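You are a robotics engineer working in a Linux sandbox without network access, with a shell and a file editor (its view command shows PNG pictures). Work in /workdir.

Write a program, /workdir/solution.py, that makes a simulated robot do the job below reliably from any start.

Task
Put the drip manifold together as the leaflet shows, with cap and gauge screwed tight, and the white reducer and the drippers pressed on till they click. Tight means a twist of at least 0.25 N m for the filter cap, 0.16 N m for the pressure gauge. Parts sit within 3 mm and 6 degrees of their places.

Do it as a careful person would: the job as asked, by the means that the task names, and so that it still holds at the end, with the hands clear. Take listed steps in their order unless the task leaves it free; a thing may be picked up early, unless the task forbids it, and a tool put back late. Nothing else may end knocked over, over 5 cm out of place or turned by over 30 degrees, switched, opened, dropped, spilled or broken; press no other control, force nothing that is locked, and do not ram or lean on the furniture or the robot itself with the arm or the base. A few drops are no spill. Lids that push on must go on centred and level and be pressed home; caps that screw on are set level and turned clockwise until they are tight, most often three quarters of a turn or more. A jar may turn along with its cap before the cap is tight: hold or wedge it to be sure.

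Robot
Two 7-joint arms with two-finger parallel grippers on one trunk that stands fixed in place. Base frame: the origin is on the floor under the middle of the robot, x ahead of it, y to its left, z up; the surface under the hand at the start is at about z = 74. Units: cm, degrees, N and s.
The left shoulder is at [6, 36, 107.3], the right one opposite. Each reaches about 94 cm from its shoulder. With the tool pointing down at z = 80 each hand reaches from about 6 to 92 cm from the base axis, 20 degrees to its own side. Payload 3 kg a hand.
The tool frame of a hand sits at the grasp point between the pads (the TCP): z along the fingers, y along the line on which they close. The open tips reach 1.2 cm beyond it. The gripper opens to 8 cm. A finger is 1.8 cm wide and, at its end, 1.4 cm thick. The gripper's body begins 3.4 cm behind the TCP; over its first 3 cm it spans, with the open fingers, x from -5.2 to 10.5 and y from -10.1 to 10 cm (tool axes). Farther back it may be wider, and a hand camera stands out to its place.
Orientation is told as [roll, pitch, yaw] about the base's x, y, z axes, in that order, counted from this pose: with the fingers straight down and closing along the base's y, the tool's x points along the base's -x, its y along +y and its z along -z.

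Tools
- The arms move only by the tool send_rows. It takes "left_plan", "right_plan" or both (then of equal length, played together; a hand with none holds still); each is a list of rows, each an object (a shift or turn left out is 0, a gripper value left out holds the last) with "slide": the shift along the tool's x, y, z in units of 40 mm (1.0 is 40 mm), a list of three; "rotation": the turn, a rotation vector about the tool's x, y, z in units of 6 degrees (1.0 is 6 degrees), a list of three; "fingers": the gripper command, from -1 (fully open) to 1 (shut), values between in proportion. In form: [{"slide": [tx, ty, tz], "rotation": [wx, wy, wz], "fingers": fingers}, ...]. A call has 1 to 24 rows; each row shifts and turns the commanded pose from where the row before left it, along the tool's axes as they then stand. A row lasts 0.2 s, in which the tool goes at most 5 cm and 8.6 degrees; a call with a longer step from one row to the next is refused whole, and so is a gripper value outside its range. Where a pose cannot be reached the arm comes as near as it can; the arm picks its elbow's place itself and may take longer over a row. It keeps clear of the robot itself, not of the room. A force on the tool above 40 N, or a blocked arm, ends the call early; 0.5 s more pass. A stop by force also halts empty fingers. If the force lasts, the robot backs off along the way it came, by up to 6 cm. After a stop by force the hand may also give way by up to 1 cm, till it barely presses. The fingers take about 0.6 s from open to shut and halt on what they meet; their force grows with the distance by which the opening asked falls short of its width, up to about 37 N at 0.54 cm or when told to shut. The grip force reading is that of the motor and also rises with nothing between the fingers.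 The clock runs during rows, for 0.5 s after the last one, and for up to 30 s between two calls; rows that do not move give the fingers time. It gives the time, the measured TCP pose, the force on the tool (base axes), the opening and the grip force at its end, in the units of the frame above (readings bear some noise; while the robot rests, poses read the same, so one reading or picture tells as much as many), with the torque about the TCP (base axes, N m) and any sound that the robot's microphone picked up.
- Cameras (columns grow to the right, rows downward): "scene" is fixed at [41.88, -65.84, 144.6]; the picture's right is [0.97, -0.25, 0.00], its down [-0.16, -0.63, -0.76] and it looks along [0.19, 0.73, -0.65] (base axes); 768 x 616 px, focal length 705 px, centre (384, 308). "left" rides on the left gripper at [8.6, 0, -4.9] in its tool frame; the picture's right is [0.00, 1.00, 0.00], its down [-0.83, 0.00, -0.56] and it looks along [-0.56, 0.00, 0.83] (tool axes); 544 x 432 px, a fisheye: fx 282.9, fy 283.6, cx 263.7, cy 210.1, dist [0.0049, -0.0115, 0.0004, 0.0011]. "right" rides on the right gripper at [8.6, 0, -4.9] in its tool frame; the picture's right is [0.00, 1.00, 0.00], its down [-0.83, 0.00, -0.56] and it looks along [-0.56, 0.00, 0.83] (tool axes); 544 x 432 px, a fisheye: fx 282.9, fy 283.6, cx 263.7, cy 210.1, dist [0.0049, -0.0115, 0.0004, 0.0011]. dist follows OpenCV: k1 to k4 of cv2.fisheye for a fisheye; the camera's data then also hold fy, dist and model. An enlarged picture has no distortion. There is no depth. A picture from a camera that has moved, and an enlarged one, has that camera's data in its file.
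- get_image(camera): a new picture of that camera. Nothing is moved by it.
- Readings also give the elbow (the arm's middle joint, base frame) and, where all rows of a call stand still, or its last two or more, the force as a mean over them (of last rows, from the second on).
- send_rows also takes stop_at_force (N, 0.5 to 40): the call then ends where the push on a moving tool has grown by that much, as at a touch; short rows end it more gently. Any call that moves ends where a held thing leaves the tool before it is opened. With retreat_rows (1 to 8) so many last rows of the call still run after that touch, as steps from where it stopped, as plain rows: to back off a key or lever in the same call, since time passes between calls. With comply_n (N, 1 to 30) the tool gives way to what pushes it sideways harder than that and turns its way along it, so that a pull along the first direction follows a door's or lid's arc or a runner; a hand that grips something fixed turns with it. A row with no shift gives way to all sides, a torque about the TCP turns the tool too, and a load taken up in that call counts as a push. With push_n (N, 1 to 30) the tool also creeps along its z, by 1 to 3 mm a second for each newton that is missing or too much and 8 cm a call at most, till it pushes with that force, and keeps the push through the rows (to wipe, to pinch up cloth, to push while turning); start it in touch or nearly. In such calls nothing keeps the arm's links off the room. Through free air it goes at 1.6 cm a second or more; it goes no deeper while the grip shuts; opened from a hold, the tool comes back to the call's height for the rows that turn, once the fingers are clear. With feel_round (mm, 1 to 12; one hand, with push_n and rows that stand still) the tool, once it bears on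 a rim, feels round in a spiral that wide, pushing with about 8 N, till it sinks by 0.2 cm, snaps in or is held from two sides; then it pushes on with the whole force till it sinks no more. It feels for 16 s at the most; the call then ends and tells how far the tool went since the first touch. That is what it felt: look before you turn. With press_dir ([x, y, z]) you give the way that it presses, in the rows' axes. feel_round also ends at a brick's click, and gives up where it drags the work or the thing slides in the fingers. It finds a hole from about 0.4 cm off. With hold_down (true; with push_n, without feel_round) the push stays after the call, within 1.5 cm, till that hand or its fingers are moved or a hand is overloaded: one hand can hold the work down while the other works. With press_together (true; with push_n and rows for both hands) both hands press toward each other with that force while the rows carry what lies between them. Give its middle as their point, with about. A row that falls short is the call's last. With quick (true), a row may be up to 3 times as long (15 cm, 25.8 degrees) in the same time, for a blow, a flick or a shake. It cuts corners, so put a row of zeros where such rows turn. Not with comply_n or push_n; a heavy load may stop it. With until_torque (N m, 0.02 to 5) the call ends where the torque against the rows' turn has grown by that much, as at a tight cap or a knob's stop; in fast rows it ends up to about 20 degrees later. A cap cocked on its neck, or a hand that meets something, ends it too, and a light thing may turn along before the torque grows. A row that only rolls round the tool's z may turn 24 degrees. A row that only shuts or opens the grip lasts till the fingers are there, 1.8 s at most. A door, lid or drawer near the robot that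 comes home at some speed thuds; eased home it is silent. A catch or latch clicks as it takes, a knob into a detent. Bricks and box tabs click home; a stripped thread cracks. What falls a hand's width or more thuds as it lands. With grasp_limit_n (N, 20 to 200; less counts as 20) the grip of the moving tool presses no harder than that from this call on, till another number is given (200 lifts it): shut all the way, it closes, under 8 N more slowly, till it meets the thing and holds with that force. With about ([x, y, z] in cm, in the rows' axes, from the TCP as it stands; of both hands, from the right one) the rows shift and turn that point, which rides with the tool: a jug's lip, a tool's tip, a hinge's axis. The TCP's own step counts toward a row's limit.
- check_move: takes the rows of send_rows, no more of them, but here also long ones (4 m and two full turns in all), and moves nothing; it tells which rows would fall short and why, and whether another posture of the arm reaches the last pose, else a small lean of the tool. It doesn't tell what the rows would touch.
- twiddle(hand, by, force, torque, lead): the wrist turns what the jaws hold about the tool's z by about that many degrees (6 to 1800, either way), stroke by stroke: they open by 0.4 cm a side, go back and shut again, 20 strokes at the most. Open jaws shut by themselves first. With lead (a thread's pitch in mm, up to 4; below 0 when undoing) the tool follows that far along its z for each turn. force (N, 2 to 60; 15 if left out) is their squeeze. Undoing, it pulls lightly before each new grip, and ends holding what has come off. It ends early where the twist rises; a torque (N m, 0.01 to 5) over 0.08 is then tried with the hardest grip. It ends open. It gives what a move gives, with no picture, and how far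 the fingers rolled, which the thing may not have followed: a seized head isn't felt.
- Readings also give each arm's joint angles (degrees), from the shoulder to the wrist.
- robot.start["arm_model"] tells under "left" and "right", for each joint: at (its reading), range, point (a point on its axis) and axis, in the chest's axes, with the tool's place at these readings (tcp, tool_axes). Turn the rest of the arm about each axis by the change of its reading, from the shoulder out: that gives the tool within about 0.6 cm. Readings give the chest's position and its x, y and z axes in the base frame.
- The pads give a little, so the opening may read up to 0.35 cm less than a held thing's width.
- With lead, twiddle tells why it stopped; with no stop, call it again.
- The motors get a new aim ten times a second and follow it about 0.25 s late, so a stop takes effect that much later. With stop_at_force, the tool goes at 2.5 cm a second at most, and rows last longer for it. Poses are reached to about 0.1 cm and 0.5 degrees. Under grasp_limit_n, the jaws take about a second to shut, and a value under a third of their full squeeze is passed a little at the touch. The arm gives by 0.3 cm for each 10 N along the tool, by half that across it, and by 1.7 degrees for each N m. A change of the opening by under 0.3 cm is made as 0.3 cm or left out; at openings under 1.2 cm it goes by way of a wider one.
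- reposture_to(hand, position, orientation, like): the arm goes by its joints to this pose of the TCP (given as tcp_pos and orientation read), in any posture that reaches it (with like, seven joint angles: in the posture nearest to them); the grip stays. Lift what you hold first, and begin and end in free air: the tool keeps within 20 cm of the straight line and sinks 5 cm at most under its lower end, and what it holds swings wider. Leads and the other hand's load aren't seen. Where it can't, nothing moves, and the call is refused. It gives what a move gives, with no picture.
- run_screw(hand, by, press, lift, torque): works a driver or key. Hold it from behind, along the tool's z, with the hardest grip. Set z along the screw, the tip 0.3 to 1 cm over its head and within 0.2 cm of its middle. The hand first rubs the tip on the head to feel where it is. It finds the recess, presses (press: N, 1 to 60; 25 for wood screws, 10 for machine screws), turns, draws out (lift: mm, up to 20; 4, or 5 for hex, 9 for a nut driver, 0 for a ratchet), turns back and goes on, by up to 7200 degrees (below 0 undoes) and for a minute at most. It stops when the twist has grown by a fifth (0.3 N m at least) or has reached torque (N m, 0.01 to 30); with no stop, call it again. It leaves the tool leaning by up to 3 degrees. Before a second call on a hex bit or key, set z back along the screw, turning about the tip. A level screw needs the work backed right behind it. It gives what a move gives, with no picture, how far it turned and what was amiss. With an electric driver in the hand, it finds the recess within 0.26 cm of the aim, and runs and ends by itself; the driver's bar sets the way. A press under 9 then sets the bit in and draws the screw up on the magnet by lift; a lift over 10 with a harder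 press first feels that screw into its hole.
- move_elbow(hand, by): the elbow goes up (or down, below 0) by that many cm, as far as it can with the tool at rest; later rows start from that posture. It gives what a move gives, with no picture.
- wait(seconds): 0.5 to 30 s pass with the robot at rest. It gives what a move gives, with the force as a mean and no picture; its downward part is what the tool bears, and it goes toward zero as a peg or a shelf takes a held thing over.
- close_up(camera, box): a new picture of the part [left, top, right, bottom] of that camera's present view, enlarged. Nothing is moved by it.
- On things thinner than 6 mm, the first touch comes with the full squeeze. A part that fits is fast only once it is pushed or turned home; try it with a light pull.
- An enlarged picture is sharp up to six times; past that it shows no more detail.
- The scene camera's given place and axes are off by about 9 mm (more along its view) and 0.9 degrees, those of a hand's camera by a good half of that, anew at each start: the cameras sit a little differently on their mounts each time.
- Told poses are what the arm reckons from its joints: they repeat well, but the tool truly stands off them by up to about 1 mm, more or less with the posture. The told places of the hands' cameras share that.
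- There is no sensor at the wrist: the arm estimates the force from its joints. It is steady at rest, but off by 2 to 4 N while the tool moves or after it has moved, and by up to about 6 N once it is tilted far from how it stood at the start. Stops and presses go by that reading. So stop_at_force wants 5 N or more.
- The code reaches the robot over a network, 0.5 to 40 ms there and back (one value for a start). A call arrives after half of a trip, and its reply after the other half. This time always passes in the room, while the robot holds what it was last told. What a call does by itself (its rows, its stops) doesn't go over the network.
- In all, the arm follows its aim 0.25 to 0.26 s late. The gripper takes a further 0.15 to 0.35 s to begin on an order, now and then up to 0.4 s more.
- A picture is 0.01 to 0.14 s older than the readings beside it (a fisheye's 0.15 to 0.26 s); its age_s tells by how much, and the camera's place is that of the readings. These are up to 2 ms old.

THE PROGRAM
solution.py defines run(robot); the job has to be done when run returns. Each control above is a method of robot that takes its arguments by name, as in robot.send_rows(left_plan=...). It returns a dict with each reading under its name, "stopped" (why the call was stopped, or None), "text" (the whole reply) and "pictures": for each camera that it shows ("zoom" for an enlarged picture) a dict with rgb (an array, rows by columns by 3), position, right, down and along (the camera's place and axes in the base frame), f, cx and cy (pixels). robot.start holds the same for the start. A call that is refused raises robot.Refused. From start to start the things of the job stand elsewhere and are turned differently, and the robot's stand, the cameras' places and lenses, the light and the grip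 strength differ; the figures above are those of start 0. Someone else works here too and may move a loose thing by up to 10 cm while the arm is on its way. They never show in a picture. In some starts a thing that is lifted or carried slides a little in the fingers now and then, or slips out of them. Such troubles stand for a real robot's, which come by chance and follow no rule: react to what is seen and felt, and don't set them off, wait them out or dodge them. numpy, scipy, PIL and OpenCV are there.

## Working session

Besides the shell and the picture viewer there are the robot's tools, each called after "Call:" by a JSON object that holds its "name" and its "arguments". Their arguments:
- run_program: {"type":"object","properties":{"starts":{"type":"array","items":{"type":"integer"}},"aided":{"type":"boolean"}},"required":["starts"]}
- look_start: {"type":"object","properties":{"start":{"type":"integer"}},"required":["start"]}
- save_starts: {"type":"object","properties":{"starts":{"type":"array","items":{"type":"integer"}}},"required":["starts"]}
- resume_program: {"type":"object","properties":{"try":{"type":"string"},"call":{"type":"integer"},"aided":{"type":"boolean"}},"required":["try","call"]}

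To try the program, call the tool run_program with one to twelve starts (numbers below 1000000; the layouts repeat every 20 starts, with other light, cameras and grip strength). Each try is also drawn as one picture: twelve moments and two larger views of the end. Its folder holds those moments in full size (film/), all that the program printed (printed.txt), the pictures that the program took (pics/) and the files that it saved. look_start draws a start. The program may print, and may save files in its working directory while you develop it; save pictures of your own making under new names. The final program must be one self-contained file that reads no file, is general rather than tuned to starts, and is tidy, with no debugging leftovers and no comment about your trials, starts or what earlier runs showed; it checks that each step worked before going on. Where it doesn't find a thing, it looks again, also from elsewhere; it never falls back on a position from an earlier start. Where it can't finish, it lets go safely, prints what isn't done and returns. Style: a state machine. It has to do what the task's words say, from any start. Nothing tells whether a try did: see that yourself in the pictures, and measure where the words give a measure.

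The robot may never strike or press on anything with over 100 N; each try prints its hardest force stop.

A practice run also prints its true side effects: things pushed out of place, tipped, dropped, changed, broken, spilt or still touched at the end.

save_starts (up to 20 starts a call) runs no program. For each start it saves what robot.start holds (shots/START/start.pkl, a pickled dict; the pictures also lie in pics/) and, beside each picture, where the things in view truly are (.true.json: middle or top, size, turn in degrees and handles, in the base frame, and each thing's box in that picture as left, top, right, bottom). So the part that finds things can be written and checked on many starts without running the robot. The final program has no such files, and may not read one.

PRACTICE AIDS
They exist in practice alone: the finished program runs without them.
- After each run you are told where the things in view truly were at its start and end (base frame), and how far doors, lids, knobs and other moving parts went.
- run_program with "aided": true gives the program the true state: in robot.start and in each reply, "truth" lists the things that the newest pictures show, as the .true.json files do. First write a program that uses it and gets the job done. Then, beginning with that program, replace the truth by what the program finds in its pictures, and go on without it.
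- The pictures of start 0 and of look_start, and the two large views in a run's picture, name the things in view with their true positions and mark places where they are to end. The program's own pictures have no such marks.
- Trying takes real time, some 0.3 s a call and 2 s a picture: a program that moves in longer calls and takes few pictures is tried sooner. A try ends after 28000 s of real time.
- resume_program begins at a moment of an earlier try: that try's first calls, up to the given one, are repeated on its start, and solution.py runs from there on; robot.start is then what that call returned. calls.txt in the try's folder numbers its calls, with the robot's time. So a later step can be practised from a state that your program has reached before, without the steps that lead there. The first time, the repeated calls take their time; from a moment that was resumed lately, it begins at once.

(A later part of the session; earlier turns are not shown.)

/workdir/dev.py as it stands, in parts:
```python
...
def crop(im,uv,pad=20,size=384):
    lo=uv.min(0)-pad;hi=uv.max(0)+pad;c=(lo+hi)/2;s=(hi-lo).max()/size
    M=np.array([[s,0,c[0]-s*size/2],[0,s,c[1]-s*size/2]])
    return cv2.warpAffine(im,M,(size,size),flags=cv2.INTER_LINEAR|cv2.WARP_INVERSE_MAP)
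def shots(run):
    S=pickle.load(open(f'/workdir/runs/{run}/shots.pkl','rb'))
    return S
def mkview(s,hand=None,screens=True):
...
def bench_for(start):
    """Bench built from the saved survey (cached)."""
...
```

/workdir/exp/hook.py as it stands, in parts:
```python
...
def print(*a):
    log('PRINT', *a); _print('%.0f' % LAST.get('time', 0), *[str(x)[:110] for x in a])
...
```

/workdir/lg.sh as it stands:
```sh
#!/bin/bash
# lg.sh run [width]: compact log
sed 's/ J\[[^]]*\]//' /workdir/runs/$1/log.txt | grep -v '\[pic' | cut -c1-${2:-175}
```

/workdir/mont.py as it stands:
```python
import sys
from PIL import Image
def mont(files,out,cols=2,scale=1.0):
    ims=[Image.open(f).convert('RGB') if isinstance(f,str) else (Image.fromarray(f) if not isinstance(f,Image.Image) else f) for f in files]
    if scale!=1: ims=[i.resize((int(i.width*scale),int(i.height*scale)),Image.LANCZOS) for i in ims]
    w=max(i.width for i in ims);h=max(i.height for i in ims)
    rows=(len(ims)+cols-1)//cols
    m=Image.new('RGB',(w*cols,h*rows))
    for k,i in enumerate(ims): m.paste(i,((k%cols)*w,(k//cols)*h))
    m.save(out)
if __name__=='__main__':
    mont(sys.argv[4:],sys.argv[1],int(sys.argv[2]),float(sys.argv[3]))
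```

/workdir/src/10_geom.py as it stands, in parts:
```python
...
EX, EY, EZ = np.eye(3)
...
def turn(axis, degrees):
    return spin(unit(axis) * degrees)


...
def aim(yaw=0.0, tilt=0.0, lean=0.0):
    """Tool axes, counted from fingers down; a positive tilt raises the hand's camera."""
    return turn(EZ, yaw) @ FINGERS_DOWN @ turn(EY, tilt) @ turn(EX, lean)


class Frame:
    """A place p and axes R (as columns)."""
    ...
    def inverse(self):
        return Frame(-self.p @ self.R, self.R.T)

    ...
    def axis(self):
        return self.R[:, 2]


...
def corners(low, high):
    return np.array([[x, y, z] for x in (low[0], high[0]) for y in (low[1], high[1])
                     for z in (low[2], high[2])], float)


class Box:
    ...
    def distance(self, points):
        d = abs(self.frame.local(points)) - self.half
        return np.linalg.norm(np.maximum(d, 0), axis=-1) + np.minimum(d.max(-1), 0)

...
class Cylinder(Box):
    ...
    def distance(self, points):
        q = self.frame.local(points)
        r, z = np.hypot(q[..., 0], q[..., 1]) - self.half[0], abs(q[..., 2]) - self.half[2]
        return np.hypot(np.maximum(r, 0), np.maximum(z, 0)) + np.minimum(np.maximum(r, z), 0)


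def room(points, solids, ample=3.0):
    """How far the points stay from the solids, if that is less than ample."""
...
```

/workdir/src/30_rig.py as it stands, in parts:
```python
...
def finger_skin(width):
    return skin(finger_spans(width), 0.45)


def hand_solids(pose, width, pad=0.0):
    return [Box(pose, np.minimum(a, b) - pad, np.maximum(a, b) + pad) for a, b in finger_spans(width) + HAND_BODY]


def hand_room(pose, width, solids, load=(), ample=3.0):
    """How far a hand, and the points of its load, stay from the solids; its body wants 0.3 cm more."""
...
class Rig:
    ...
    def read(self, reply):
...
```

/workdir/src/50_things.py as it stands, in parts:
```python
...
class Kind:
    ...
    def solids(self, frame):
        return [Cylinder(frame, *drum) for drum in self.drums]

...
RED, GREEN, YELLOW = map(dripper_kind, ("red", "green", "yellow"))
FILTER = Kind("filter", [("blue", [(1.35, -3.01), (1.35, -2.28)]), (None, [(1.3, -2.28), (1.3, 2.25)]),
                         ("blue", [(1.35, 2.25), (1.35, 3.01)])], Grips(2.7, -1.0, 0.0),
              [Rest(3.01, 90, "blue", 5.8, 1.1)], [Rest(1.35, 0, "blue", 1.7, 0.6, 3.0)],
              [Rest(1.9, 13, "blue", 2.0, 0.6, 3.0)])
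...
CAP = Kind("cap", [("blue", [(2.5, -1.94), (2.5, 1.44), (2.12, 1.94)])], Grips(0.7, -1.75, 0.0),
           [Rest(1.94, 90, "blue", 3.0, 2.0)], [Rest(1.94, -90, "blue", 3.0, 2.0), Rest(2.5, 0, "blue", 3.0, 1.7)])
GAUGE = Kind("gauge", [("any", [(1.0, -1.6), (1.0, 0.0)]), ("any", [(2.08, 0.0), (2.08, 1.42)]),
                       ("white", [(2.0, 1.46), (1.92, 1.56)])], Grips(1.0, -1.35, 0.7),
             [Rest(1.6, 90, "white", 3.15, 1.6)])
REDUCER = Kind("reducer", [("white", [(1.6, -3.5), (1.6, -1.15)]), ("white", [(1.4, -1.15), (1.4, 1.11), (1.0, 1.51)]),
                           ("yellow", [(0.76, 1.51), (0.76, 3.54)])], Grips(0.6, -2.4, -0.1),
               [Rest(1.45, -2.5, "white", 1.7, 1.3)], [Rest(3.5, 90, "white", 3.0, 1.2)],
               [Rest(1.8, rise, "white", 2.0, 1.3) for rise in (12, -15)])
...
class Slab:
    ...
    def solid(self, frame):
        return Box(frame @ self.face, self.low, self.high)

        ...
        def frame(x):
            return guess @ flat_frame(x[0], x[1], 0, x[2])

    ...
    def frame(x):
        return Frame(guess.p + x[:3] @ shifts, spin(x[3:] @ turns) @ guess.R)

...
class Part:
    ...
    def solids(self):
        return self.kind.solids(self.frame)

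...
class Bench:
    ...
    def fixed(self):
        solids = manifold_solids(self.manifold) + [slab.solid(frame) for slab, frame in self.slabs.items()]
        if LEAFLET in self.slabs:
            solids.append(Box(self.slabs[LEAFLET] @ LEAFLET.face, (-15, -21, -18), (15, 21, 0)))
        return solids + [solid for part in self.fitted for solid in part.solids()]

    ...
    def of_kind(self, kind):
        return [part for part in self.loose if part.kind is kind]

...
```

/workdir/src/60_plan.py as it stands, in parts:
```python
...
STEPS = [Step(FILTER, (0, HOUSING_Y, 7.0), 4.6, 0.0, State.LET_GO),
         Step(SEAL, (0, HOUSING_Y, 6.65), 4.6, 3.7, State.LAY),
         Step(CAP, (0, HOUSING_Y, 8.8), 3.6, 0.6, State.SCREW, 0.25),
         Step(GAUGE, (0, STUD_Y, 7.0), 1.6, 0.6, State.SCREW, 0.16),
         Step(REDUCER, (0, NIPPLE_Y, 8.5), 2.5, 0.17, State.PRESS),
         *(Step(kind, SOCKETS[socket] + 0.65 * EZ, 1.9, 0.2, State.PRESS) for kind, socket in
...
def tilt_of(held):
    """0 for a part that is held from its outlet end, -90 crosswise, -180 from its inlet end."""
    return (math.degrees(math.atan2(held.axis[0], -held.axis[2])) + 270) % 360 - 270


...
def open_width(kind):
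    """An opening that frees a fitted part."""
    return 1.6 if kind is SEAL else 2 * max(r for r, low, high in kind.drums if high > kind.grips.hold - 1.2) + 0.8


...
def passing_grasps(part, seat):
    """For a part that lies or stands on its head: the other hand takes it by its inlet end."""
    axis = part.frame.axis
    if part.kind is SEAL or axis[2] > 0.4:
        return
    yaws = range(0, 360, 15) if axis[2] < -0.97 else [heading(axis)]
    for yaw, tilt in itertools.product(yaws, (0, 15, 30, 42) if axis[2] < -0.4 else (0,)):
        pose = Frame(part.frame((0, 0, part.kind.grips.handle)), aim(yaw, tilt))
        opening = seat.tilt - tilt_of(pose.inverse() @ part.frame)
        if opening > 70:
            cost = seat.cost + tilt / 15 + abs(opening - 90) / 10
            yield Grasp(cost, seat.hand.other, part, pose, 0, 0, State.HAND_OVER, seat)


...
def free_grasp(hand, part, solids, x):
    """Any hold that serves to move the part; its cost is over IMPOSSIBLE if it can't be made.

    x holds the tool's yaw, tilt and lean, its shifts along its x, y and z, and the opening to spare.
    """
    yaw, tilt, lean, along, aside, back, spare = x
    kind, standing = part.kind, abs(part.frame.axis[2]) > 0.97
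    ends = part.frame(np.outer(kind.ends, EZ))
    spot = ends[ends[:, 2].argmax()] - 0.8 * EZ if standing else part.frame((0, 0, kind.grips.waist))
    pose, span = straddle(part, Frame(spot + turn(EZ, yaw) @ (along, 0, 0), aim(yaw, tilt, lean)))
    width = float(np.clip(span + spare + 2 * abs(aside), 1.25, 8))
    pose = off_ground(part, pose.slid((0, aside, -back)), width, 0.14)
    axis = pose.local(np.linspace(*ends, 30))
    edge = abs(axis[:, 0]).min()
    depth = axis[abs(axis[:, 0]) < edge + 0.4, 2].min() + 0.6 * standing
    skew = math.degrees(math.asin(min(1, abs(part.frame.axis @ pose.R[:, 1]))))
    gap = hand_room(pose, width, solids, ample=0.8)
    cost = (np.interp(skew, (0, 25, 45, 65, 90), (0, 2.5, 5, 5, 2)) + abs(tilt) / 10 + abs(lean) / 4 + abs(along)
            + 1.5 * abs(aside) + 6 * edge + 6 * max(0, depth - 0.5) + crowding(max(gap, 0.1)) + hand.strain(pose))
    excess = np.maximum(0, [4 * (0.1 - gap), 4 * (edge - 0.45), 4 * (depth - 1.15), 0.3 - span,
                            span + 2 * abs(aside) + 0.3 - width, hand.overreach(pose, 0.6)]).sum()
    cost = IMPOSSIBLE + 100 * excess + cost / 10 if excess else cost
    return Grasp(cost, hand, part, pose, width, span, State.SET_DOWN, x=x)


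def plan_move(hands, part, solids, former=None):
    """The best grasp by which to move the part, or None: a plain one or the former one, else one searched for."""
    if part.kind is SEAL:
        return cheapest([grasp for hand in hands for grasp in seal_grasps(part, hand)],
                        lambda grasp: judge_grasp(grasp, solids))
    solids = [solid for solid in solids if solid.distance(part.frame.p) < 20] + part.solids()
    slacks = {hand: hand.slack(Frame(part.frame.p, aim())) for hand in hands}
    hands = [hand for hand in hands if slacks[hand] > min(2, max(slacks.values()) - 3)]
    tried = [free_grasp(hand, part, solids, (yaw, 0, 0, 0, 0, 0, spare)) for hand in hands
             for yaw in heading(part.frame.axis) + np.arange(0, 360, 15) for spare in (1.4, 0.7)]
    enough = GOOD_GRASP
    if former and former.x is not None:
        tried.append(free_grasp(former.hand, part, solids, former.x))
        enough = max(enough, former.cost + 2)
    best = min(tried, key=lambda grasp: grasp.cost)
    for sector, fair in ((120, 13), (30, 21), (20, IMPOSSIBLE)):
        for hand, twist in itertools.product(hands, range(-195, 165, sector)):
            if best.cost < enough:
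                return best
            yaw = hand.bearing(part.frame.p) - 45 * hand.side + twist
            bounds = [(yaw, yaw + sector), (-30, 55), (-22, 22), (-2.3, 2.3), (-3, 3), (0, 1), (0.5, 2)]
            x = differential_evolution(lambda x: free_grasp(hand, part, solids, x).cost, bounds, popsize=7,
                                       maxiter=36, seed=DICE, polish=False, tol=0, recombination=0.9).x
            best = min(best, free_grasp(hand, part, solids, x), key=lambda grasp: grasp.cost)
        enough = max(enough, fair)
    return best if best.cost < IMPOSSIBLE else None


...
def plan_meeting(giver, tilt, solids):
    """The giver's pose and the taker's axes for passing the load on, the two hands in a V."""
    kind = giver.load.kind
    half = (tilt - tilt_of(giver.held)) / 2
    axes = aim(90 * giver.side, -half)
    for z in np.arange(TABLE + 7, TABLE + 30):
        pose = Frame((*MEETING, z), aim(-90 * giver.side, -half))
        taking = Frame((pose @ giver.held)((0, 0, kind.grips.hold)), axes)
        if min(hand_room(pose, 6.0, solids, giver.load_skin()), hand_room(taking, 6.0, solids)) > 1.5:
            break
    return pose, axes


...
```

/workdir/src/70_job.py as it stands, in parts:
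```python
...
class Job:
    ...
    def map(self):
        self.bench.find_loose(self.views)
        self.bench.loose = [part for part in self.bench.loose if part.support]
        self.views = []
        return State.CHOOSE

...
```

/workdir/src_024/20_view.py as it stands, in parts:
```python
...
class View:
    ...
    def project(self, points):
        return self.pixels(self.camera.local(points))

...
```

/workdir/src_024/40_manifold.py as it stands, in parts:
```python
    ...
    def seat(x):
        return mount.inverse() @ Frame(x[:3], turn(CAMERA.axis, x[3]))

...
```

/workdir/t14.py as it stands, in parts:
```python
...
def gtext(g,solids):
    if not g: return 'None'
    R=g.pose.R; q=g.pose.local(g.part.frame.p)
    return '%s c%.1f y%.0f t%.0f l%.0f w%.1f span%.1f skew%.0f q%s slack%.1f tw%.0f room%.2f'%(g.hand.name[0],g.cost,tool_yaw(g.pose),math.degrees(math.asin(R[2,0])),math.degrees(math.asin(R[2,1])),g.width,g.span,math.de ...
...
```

```bash
cd /workdir && ./lg.sh 025_start6 170 | grep -vE 'in hand fits|move |found (red|green|yellow|seal|reducer)'; grep '\[pic' runs/025_start6/log.txt | tr -d '\n' | sed 's/_saving<//g; s/   / /g' | cut -c1-2500
```

```text
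   3.2 == CHOOSE gauge
   3.2 chosen gauge BRING left c2.5 [51.74 46.67 76.6 ] y0 t-0 l0 w6.16 span4.16 seat left t0 c2.5 n29
   3.2 == LOOK gauge
   6.1   found gauge 0.98 [51.71 46.69 75.6 ] [-0. -0.  1.]
   6.1 sharpen 0.39 [-0.01 -0.    0.02] turn 0.0 [51.7  46.68 75.63] [-0. -0.  1.]
   6.1 planned gauge BRING left c2.5 [51.71 46.69 76.6 ] y0 t-0 l0 w6.16 span4.16 seat left t0 c2.5 n29
   6.1 == PICK gauge
   9.0 sharpen 0.40 [-0.04 -0.    0.06] turn 0.1 [51.67 46.69 75.67] [-0. -0.  1.]
  12.7 feel L [51.67 46.72 76.58] y0 t0 F[-0.7 -2.9  2.5] M[0.15 0.03 0.28] w6.20 short 0.04 
  14.5 grip 0.0 L [51.67 46.73 76.59] y-0 t0 F[-0.8 -2.1  2. ] M[ 0.16 -0.06  0.25] w4.11
   HEARD thud at 21.8
  21.8 grip 8.0 L [42.05 30.07 90.05] y-0 t50 F[ 1.7 -1.   1.2] M[ 0.03  0.07 -0.05] w8.00
  28.5 == SURVEY gauge
  40.5 == MAP gauge
  40.5   found cap 0.95 [53.09 21.64 75.94] [-0. -0.  1.]
  40.5   found filter 0.93 [77.65 41.32 77.  ] [-0.  0.  1.]
  54.5 == CHOOSE filter
  54.5 chosen filter BRING left c1.2 [77.65 41.32 79.7 ] y-0 t-0 l-0 w4.70 span2.70 seat left t0 c1.2 n1
  54.5 == LOOK filter
  59.1   found filter 0.91 [77.71 41.39 77.  ] [-0.  0.  1.]
  59.1 sharpen 0.62 [ 0.06 -0.03 -0.06] turn 0.1 [77.77 41.35 76.94] [-0.  0.  1.]
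  59.1 planned filter BRING left c1.2 [77.77 41.36 79.64] y0 t-0 l-0 w4.70 span2.70 seat left t0 c1.2 n1
  59.1 == PICK filter
  62.9 sharpen 0.47 [-0.05 -0.03 -0.07] turn 0.0 [77.73 41.33 76.87] [-0.  0.  1.]
  66.6 feel L [77.74 41.32 79.67] y0 t-0 F[-1.2  0.3  0.6] M[-0.04 -0.08  0.13] w4.70 short 0.04 
  68.2 grip 0.0 L [77.75 41.32 79.62] y0 t-0 F[-1.6  0.9  0.8] M[-0.19 -0.2   0.09] w2.61
   HEARD thud at 76.0
  76.0 grip 8.0 L [42.07 29.98 87.99] y0 t30 F[-0.5 -2.2 -0.9] M[0.15 0.   0.04] w8.00
  82.6 == SURVEY filter
  94.6 == MAP filter
  94.6   found filter 0.93 [44.14 29.93 75.34] [ 1.   -0.01 -0.01]
  94.6   found cap 0.93 [53.09 21.65 75.93] [-0. -0.  1.]
 113.0 == CHOOSE cap
 113.0 chosen cap BRING left c1.8 [53.09 21.65 76.63] y-0 t-0 l0 w7.00 span5.00 seat left t0 c1.8 n29
 113.0 == LOOK cap
 116.0   found filter 0.93 [44.25 29.96 75.28] [ 1.   -0.03  0.03]
 116.0   found cap 0.91 [53.05 21.64 75.92] [-0. -0.  1.]
 116.0 sharpen 0.91 [0.07 0.01 0.01] turn 0.0 [53.12 21.65 75.93] [-0.  0.  1.]
 116.0 planned cap BRING left c1.8 [53.12 21.65 76.63] y0 t-0 l-0 w7.00 span5.00 seat left t0 c1.8 n29
 116.0 == PICK cap
 119.7 sharpen 0.89 [-0.02 -0.01 -0.02] turn 0.0 [53.1  21.64 75.91] [-0. -0.  1.]
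 122.2 feel L [53.2  21.57 79.36] y0 t0 F[-0.8 -1.3  1.2] M[ 0.12 -0.04  0.03] w7.00 short 2.73 stopped in row 4 (left hand): the force on the tool changed by as much
 123.5 feel L [53.17 21.61 79.36] y0 t0 F[-1.1 -0.5  1.7] M[-0.12 -0.05 -0.09] w7.00 short 2.73 stopped in row 3 (left hand): the force on the tool changed by as much
 123.5 PRINT trouble in PICK: the fingers met something on the way to the cap
 123.5 == RECOVER cap
 128.5 == CHOOSE cap
 128.5 chosen cap BRING left c1.8 [53.1  21.64 76.61] y45 t-0 l-0 w7.00 span5.00 seat left t0 c1.8 n29
 128.5 == LOOK cap
 132.1   found cap 0.98 [53.06 21.64 75.93] [-0. -0.  1.]
 132.1   found filter 0.77 [44.17 30.03 75.27] [-1.   -0.04  0.07]
 132.1 sharpen 0.90 [0.02 0.03 0.01] turn 0.0 [53.08 21.67 75.94] [-0. -0.  1.]
 132.1 planned cap BRING left c1.8 [53.08 21.67 76.64] y45 t-0 l-0 w7.00 span5.00 seat left t0 c1.8 n29
 132.1 == PICK cap
 135.8 sharpen 0.99 [ 0.02  0.02 -0.04] turn 0.0 [53.1  21.69 75.9 ] [-0. -0.  1.]
 138.9 feel L [53.12 21.61 78.21] y45 t-0 F[-1.7 -1.6  2.5] M[ 0.08 -0.06  0.01] w7.00 short 1.57 stopped in row 6 (left hand): the force on the tool changed by as much
 140.2 feel L [53.04 21.62 78.14] y45 t-0 F[-1.4 -2.2  4.4] M[0.19 0.19 0.1 ] w7.00 short 1.50 stopped in row 4 (left hand): the force on the tool changed by as much
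 140.2 PRINT trouble in PICK: the fingers met something on the way to the cap
 140.2 == RECOVER cap
 145.3 == CHOOSE cap
 145.3 chosen cap BRING left c1.8 [53.1  21.69 76.6 ] y-165 t0 l-0 w7.00 span5.00 seat left t0 c1.8 n29
 145.3 == LOOK cap
 151.8   found cap 0.89 [53.06 21.67 75.93] [0. 0. 1.]
 151.8   found filter 0.80 [44.02 29.98 75.28] [ 0.99 -0.03  0.1 ]
 151.8 sharpen 0.93 [-0.01 -0.04 -0.  ] turn 0.0 [53.05 21.63 75.92] [0. 0. 1.]
 151.8 planned cap BRING left c1.8 [53.05 21.63 76.62] y-165 t-0 l0 w7.00 span5.00 seat left t0 c1.8 n29
 151.8 == PICK cap
 155.7 sharpen 0.88 [-0.02 -0.01 -0.02] turn 0.0 [53.03 21.62 75.91] [0. 0. 1.]
 158.0 feel L [53.01 21.62 79.34] y-165 t-0 F[-0.5 -0.9  1.7] M[-0.07 -0.08  0.09] w7.00 short 2.72 stopped in row 3 (left hand): the force on the tool changed by as much
 159.2 feel L [53.   21.61 79.34] y-165 t-0 F[-0.4 -1.6  0.7] M[ 0.08 -0.1   0.08] w7.00 short 2.72 stopped in row 3 (left hand): the force on the tool changed by as much
 159.2 PRINT trouble in PICK: the fingers met something on the way to the cap
 159.2 == RECOVER cap
 167.8 == CHOOSE cap
 167.8 chosen cap BRING left c1.8 [53.03 21.62 76.61] y-120 t-0 l-0 w7.00 span5.00 seat left t0 c1.8 n29
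 167.8 == LOOK cap
 172.9   found cap 0.94 [53.06 21.66 75.93] [ 0. -0.  1.]
 172.9   found filter 0.83 [44.05 29.96 75.24] [-0.99  0.02 -0.12]
 172.9 sharpen 0.91 [ 0.01 -0.04 -0.  ] turn 0.0 [53.07 21.61 75.93] [0. 0. 1.]
 172.9 planned cap BRING left c1.8 [53.07 21.61 76.63] y-120 t-0 l-0 w7.00 span5.00 seat left t0 c1.8 n29
 172.9 == PICK cap
 176.5 sharpen 0.88 [-0.02 -0.03 -0.04] turn 0.0 [53.06 21.58 75.88] [ 0. -0.  1.]
 180.3 feel L [53.09 21.59 76.57] y-120 t-0 F[ 0.9 -0.6  0.1] M[-0.11  0.03  0.19] w7.00 short 0.07 
 182.0 grip 0.0 L [53.09 21.6  76.57] y-120 t-0 F[ 0.8 -0.7  0.3] M[-0.12  0.02  0.2 ] w4.92
   HEARD thud at 191.4
 191.4 grip 8.0 L [42.02 29.98 89.95] y-0 t60 F[ 2.  -1.7  6. ] M[ 0.16 -0.56 -0.13] w8.00
 198.5 == SURVEY cap
 210.4 == MAP cap
 210.4   found cap 0.96 [32.61 24.12 76.49] [-0.82  0.57 -0.06]
 210.4   found filter 0.94 [44.7  19.78 75.34] [ 1.    0.03 -0.01]
 237.4 PRINT Not fitted: cap
 [pic 0 left __init__<run<run] [pic 1 right __init__<run<run] [pic 2 left look<look<drive] [pic 3 left zoom<sharpen<look] [pic 4 left zoom<sharpen<pick] [pic 5 left look<survey<drive] [pic 6 right look<survey<drive] [pic 7 left look<survey<drive] [pic 8 right look<survey<drive] [pic 9 left look<survey<drive] [pic 10 right look<survey<drive] [pic 11 left look<drop<run] [pic 12 left look<drop<run] [pic 13 left look<look<drive] [pic 14 left zoom<sharpen<look] [pic 15 left zoom<sharpen<pick] [pic 16 left look<survey<drive] [pic 17 right look<survey<drive] [pic 18 left look<survey<drive] [pic 19 right look<survey<drive] [pic 20 left look<survey<drive] [pic 21 right look<survey<drive] [pic 22 left look<drop<run] [pic 23 left look<drop<run] [pic 24 left look<look<drive] [pic 25 left zoom<sharpen<look] [pic 26 left zoom<sharpen<pick] [pic 27 left look<look<drive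] [pic 28 left zoom<sharpen<look] [pic 29 left zoom<sharpen<pick] [pic 30 left look<look<drive] [pic 31 left zoom<sharpen<look] [pic 32 left zoom<sharpen<pick] [pic 33 left look<look<drive] [pic 34 left zoom<sharpen<look] [pic 35 left zoom<sharpen<pick] [pic 36 left look<survey<drive] [pic 37 right look<survey<drive] [pic 38 left look<survey<drive] [pic 39 right look<survey<drive] [pic 40 left look<survey<drive] [pic 41 right look<survey<drive] [pic 42 left look<drop<run] [pic 43 left look<drop<run]
```

```bash
cd /workdir && export OMP_NUM_THREADS=1 && cat > t21.py <<'EOF'
from dev import *
S=shots('025_start6'); ims=[]
P=np.array([51.9,26.0,76.1])
for i in [3,4,5,7,9,11,12,24,27,30,33,42]:
    v=mkview(S[i]); Q=P if i>4 else np.array([51.8,46.6,75.6])
    uv=v.project(Q+corners((-3,-3,-2),(3,3,2)))
    im=crop(np.clip(v.rgb,0,255).astype(np.uint8),uv,pad=2,size=300); cv2.putText(im,str(i),(4,16),0,0.6,(255,0,255),2); ims.append(im)
cv2.imwrite('v/a.png',cv2.cvtColor(np.vstack([np.hstack(ims[i:i+4]) for i in (0,4,8)]),cv2.COLOR_RGB2BGR))
EOF
python3 t21.py
```

```text
(no output)
```

View /workdir/v/a.png

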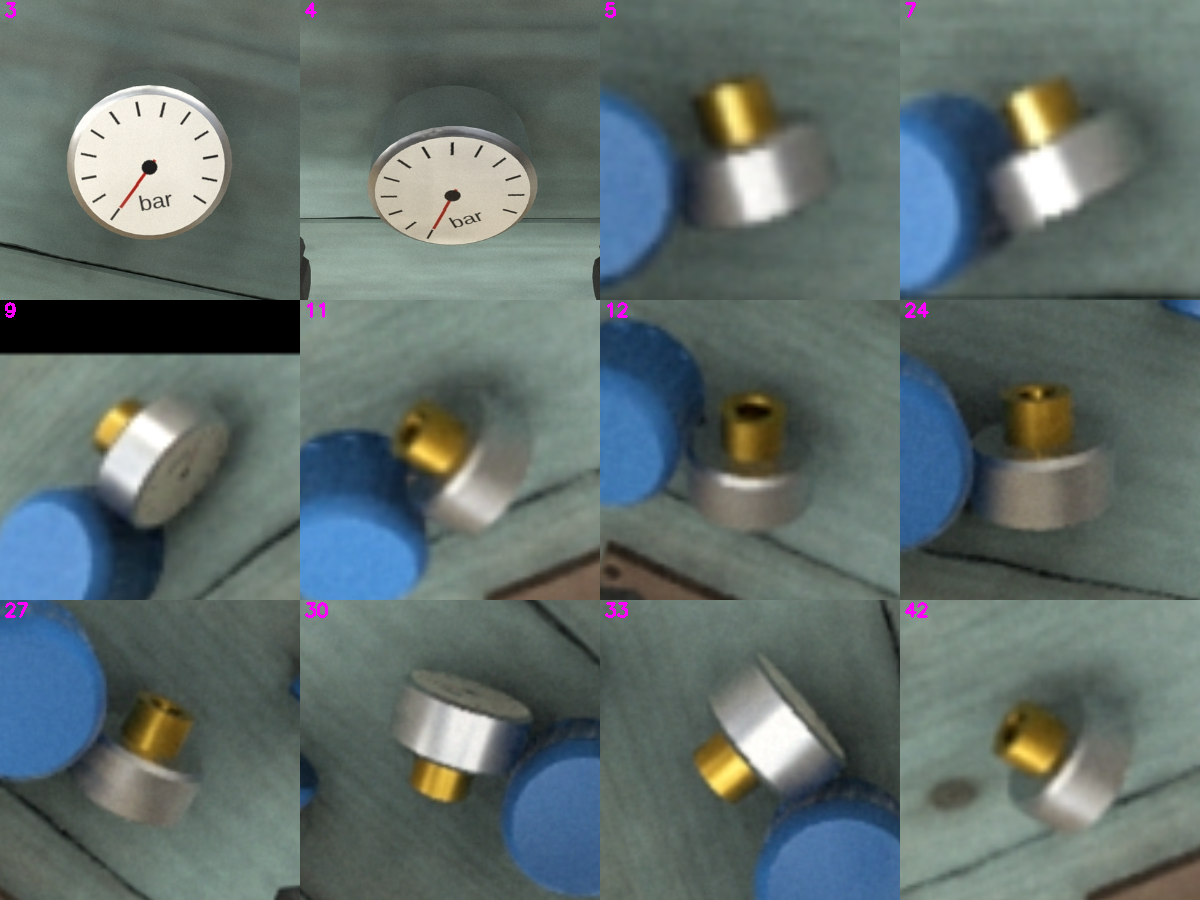

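```bash
cd /workdir && for s in 0 1 5 15 7; do echo "--- $s"; grep -B3 -A1 -E 'MOCK' v/m$s.log | grep -vE '^--$' | cut -c1-150 | head -${N:-44}; done 2>&1 | head -170
```

```text
--- 0
477 press 0.9 height -0.78 l [73.8 23.  82.4] y-46 w2.80 
479 grip 3.6 l [73.8 23.  82.4] y-46 w3.60
479 == CHECK reducer
480    MOCK hand hits
480       gap -0.27 l [73.8 23.  82.7] y-46 w3.60 ['reducer']
599 move r [ 76.1 -23.5  78.4] y-34 w7.70  
601 feel r [ 76.1 -23.5  75.5] y-34 w7.70 short 0.00 
603 grip 0.0 r [ 76.1 -23.5  75.5] y-34 w3.89
604    MOCK hand hits
604       gap -0.45 r [ 76.1 -23.5  75.8] y-34 w3.89 []
604    MOCK hand hits
604       gap -0.45 r [ 76.1 -23.5  76.4] y-34 w3.89 []
608 move r [59. -0. 77.] y-44 w3.89  
611 feel r [59.  -0.  75.5] y-44 w3.89 short 0.00 
613 grip 5.4 r [59.  -0.  75.5] y-44 w5.39
614    MOCK hand hits
614       gap -0.16 r [59.  -0.  75.8] y-44 w5.39 ['green dripper']
--- 1
497 press 0.9 height -0.78 l [69.  23.  82.3] y-47 w2.80 
499 grip 3.6 l [69.  23.  82.3] y-47 w3.60
499 == CHECK reducer
500    MOCK hand hits
500       gap -0.27 l [69.  23.  82.6] y-47 w3.60 ['reducer']
709 move r [ 70.7 -23.4  78.3] y-25 w6.76  
711 feel r [ 70.7 -23.4  75.4] y-25 w6.76 short 0.00 
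713 grip 0.0 r [ 70.7 -23.4  75.4] y-25 w3.89
714    MOCK hand hits
714       gap -0.52 r [ 70.7 -23.4  75.7] y-25 w3.89 []
714    MOCK hand hits
714       gap -0.52 r [ 70.7 -23.4  76.3] y-25 w3.89 []
--- 5
550 press 0.9 height -0.78 l [79.  13.  82.3] y-53 w2.80 
553 grip 3.6 l [79.  13.  82.3] y-53 w3.60
553 == CHECK reducer
554    MOCK hand hits
554       gap -0.27 l [79.  13.  82.6] y-53 w3.60 ['reducer']
748 move r [63.3 -6.  77.5] y8 w1.98  
750 feel r [63.3 -6.  75.9] y8 w1.98 short 0.00 
753 grip 3.5 r [63.3 -6.  75.9] y8 w3.48
753    MOCK hand hits
753       gap -0.18 r [63.3 -6.  76.3] y8 w3.48 ['green dripper']
--- 15
505 press 0.9 height -0.78 l [79.1  7.9 82.4] y-46 w2.80 
508 grip 3.6 l [79.1  7.9 82.4] y-46 w3.60
508 == CHECK reducer
508    MOCK hand hits
508       gap -0.27 l [79.1  7.9 82.7] y-46 w3.60 ['reducer']
761 move r [62.2 -6.6 77.1] y-74 w3.93  
763 feel r [62.2 -6.6 75.6] y-74 w3.93 short 0.00 
766 grip 5.4 r [62.2 -6.6 75.6] y-74 w5.43
766    MOCK hand hits
766       gap -0.25 r [62.2 -6.6 76. ] y-74 w5.43 ['green dripper']
--- 7
468 press 0.9 height -0.78 r [69.   8.  82.3] y50 w2.80 
471 grip 3.6 r [69.   8.  82.3] y50 w3.60
471 == CHECK reducer
472    MOCK hand hits
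472       gap -0.27 r [69.   8.  82.6] y50 w3.60 ['reducer']
618 move l [48.   6.3 83.8] y-90 w3.40  
618 by taker 0.90 [-0.  0.  0.] turn 0.0
619 move l [48.   4.4 83. ] y-90 w3.40  
620    MOCK hands hit
620    MOCK hand hits
620       gap -0.16 l [48.   3.6 82.7] y-90 w3.40 ['cap', 'gauge', 'green dripper', 'yellow dripper', 'seal', 'red dripper', 'red dripper', 'green dri
620    MOCK hands hit
621    MOCK hand hits
621       gap -0.31 l [48.   3.2 82.6] y-90 w3.40 ['cap', 'gauge', 'green dripper', 'yellow dripper', 'seal', 'red dripper', 'red dripper', 'green dri
621    MOCK hands hit
621    MOCK hand hits
621       gap -0.46 l [48.   2.8 82.4] y-90 w3.40 ['cap', 'gauge', 'green dripper', 'yellow dripper', 'seal', 'red dripper', 'red dripper', 'green dri
621    MOCK hands hit
621    MOCK hand hits
621       gap -0.61 l [48.   2.4 82.3] y-90 w3.40 ['cap', 'gauge', 'green dripper', 'yellow dripper', 'seal', 'red dripper', 'red dripper', 'green dri
621    MOCK hands hit
621    MOCK hand hits
621       gap -0.70 l [48.   2.2 82.2] y-90 w3.40 ['cap', 'gauge', 'green dripper', 'yellow dripper', 'seal', 'red dripper', 'red dripper', 'green dri
621    MOCK hands hit
621    MOCK hand hits
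621       gap -0.73 l [48.   2.1 82.1] y-90 w3.40 ['cap', 'gauge', 'green dripper', 'yellow dripper', 'seal', 'red dripper', 'red dripper', 'green dri
621    MOCK hands hit
622 feel l [48.   2.1 82.1] y-90 w3.40 short 0.00 
628 move r [48.  -4.8 87.4] y90 w2.98  
632 move r [ 63. -50.  98.] y0 w8.00  
632 == BRING green dripper
633    MOCK hand hits
633       gap -0.46 l [48.6  1.6 82.2] y-89 w2.00 ['cap', 'gauge', 'green dripper', 'yellow dripper', 'seal', 'red dripper', 'red dripper', 'yellow dr
634    MOCK hand hits
634       gap -0.86 l [58.7 -7.2 83. ] y-69 w2.00 ['cap']
634    MOCK hand hits
634       gap -0.28 l [60.9 -9.1 83.1] y-65 w2.00 ['cap']
635    MOCK load hits
636 move l [ 71.2 -18.   83.9] y-45 w2.00  
```

```bash
cd /workdir && export OMP_NUM_THREADS=1 && python3 - <<'EOF'
p=open('src/60_plan.py').read()
p=p.replace("opening = seat.tilt - tilt_of(pose.inverse() @ part.frame)\n        if opening > 70:","opening = -seat.tilt - tilt_of(pose.inverse() @ part.frame)\n        if opening > 75:")
p=p.replace("half = (tilt - tilt_of(giver.held)) / 2","half = -(tilt + tilt_of(giver.held)) / 2")
p=p.replace("(0, 15, 30, 42) if axis[2] < -0.4 else (0,))","(0, 15, 30, 42) if axis[2] < -0.4 else (0, -12, 12))")
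p=p.replace("cost = seat.cost + tilt / 15 + abs(opening - 90) / 10","cost = seat.cost + abs(tilt) / (15 if axis[2] < -0.4 else 5) + abs(opening - 90) / 20")
p=p.replace("""    gap = hand_room(pose, width, solids, ample=0.8)
    cost = (np.interp""","""    gap = hand_room(pose, width, solids + part.solids(), ample=0.8)
    for closing in (span, (span + width) / 2):
        gap = room(pose(finger_skin(round(closing, 1))), solids, gap)
    cost = (np.interp""")
p=p.replace("solids = [solid for solid in solids if solid.distance(part.frame.p) < 20] + part.solids()","solids = [solid for solid in solids if solid.distance(part.frame.p) < 20]")
open('src/60_plan.py','w').write(p)
EOF
cat > t22.py <<'EOF'
from dev import *
import dev,time
from t14 import gtext
s=int(sys.argv[1]); b,H=bench_for(s)
if len(sys.argv)==2:
  for kind in (RED,REDUCER,CAP,GAUGE,FILTER):
    for op in (60,70,75,80,90,105,115):
        g,t=H; pose=Frame((0,0,0),aim()); part=Frame((-kind.grips.handle*-1*-1,0,0.3*0),turn(EY,90))
        part=Frame(-np.array([kind.grips.handle,0,0.3]),turn(EY,90)); held=pose.inverse()@part
        tilt=-op-tilt_of(held); h=op/2
        G=Frame((48,0,100),aim(-90,-h)); F=G@held; T=Frame(F((0,0,kind.grips.hold)),aim(90,-h))
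        wg=2*max(r for r,lo,hi in kind.drums if lo<kind.grips.handle+0.9)
        print(kind.name,op,'tilt %.0f %.0f'%(tilt,tilt_of(T.inverse()@F)),'gap %.2f'%hand_room(T,open_width(kind)+0.6,hand_solids(G,wg)),'%.2f'%hand_room(T,open_width(kind)-0.8,hand_solids(G,wg+2.2)))
else:
  part=max(b.of_kind(GREEN),key=lambda p:p.frame.p[0])
  steps=STEPS[:8]; added=[x for st in steps for x in st.kind.solids(Frame(b.manifold(st.place)))]
  for seed in map(int,sys.argv[2:]):
    dev.DICE=np.random.default_rng(seed); t=time.time()
    print(seed,'later',gtext(plan_move(H,part,b.fixed()+added),b.fixed()+added),'| now',gtext(plan_move(H,part,b.solids(part)),b.solids(part)),round(time.time()-t),flush=True)
EOF
python3 t22.py 5; (timeout 500 python3 t22.py 5 0 1 2 3 > v/a.txt & timeout 500 python3 t22.py 5 4 5 6 7 > v/b.txt; wait); cat v/a.txt v/b.txt
```

```text
red dripper 60 tilt 30 30 gap -1.74 -1.74
red dripper 70 tilt 20 20 gap -0.97 -0.97
red dripper 75 tilt 15 15 gap -0.42 -0.42
red dripper 80 tilt 10 10 gap 0.11 0.11
red dripper 90 tilt 0 0 gap 0.30 0.30
red dripper 105 tilt -15 -15 gap 0.19 0.19
red dripper 115 tilt -25 -25 gap 0.16 0.16
reducer 60 tilt 30 30 gap -1.53 -1.53
reducer 70 tilt 20 20 gap -0.37 -0.37
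reducer 75 tilt 15 15 gap 0.18 0.18
reducer 80 tilt 10 10 gap 0.71 0.71
reducer 90 tilt 0 0 gap 0.87 0.90
reducer 105 tilt -15 -15 gap 0.79 0.79
reducer 115 tilt -25 -25 gap 0.76 0.76
cap 60 tilt 30 30 gap -1.69 -1.69
cap 70 tilt 20 20 gap -0.92 -0.92
cap 75 tilt 15 15 gap -0.37 -0.37
cap 80 tilt 10 10 gap 0.16 0.16
cap 90 tilt 0 0 gap 0.35 0.35
cap 105 tilt -15 -15 gap 0.24 0.24
cap 115 tilt -25 -25 gap 0.21 0.21
gauge 60 tilt 30 30 gap -1.77 -1.77
gauge 70 tilt 20 20 gap -1.02 -1.02
gauge 75 tilt 15 15 gap -0.47 -0.47
gauge 80 tilt 10 10 gap 0.06 0.06
gauge 90 tilt 0 0 gap 0.38 0.25
gauge 105 tilt -15 -15 gap 0.35 0.14
gauge 115 tilt -25 -25 gap 0.37 0.11
filter 60 tilt 30 30 gap -0.83 -0.83
filter 70 tilt 20 20 gap 0.33 0.33
filter 75 tilt 15 15 gap 0.88 0.88
filter 80 tilt 10 10 gap 1.41 1.41
filter 90 tilt 0 0 gap 1.54 1.58
filter 105 tilt -15 -15 gap 1.49 1.49
filter 115 tilt -25 -25 gap 1.46 1.46
0 later r c16.9 y12 t-19 l3 w8.0 span2.0 skew7 q[1.6 2.8 0.4] slack0.6 tw-45 room0.24 | now r c15.6 y10 t-16 l3 w8.0 span2.1 skew6 q[0.8 2.8 0.8] slack0.7 tw-47 room0.25 96
1 later r c16.8 y12 t-19 l3 w8.0 span2.0 skew8 q[1.5 2.8 0.4] slack0.6 tw-45 room0.25 | now r c13.3 y4 t-11 l4 w8.0 span2.0 skew1 q[-0.1  2.7  1. ] slack0.6 tw-54 room0.30 96
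2 later r c16.2 y3 t-12 l5 w8.0 span2.0 skew1 q[0.3 2.8 1.1] slack0.6 tw-54 room0.22 | now r c15.4 y10 t-16 l3 w8.0 span2.1 skew6 q[0.8 2.8 0.7] slack0.6 tw-47 room0.23 95
3 later None | now r c20.1 y12 t-11 l16 w2.7 span2.1 skew9 q[-0.6 -0.   1.3] slack0.6 tw-35 room0.12 170
4 later r c17.0 y12 t-19 l3 w8.0 span2.0 skew8 q[1.5 2.8 0.5] slack0.6 tw-45 room0.26 | now r c20.9 y-15 t-8 l15 w6.3 span2.3 skew18 q[-0.3 -1.2  1.3] slack0.6 tw-68 room0.14 95
5 later r c16.9 y12 t-19 l3 w8.0 span2.0 skew8 q[1.5 2.8 0.4] slack0.6 tw-45 room0.25 | now r c20.8 y13 t-12 l16 w2.9 span2.2 skew10 q[-0.5 -0.1  1.3] slack0.6 tw-34 room0.12 124
6 later r c16.1 y3 t-12 l5 w8.0 span2.0 skew1 q[0.3 2.8 1.1] slack0.6 tw-54 room0.23 | now r c19.0 y13 t-14 l15 w2.9 span2.2 skew10 q[0.3 0.  1.2] slack0.7 tw-34 room0.14 150
7 later r c16.9 y12 t-19 l3 w8.0 span2.0 skew7 q[1.6 2.8 0.4] slack0.6 tw-45 room0.24 | now r c18.9 y14 t-15 l15 w2.8 span2.2 skew11 q[0.2 0.  1.2] slack0.6 tw-32 room0.15 98
```

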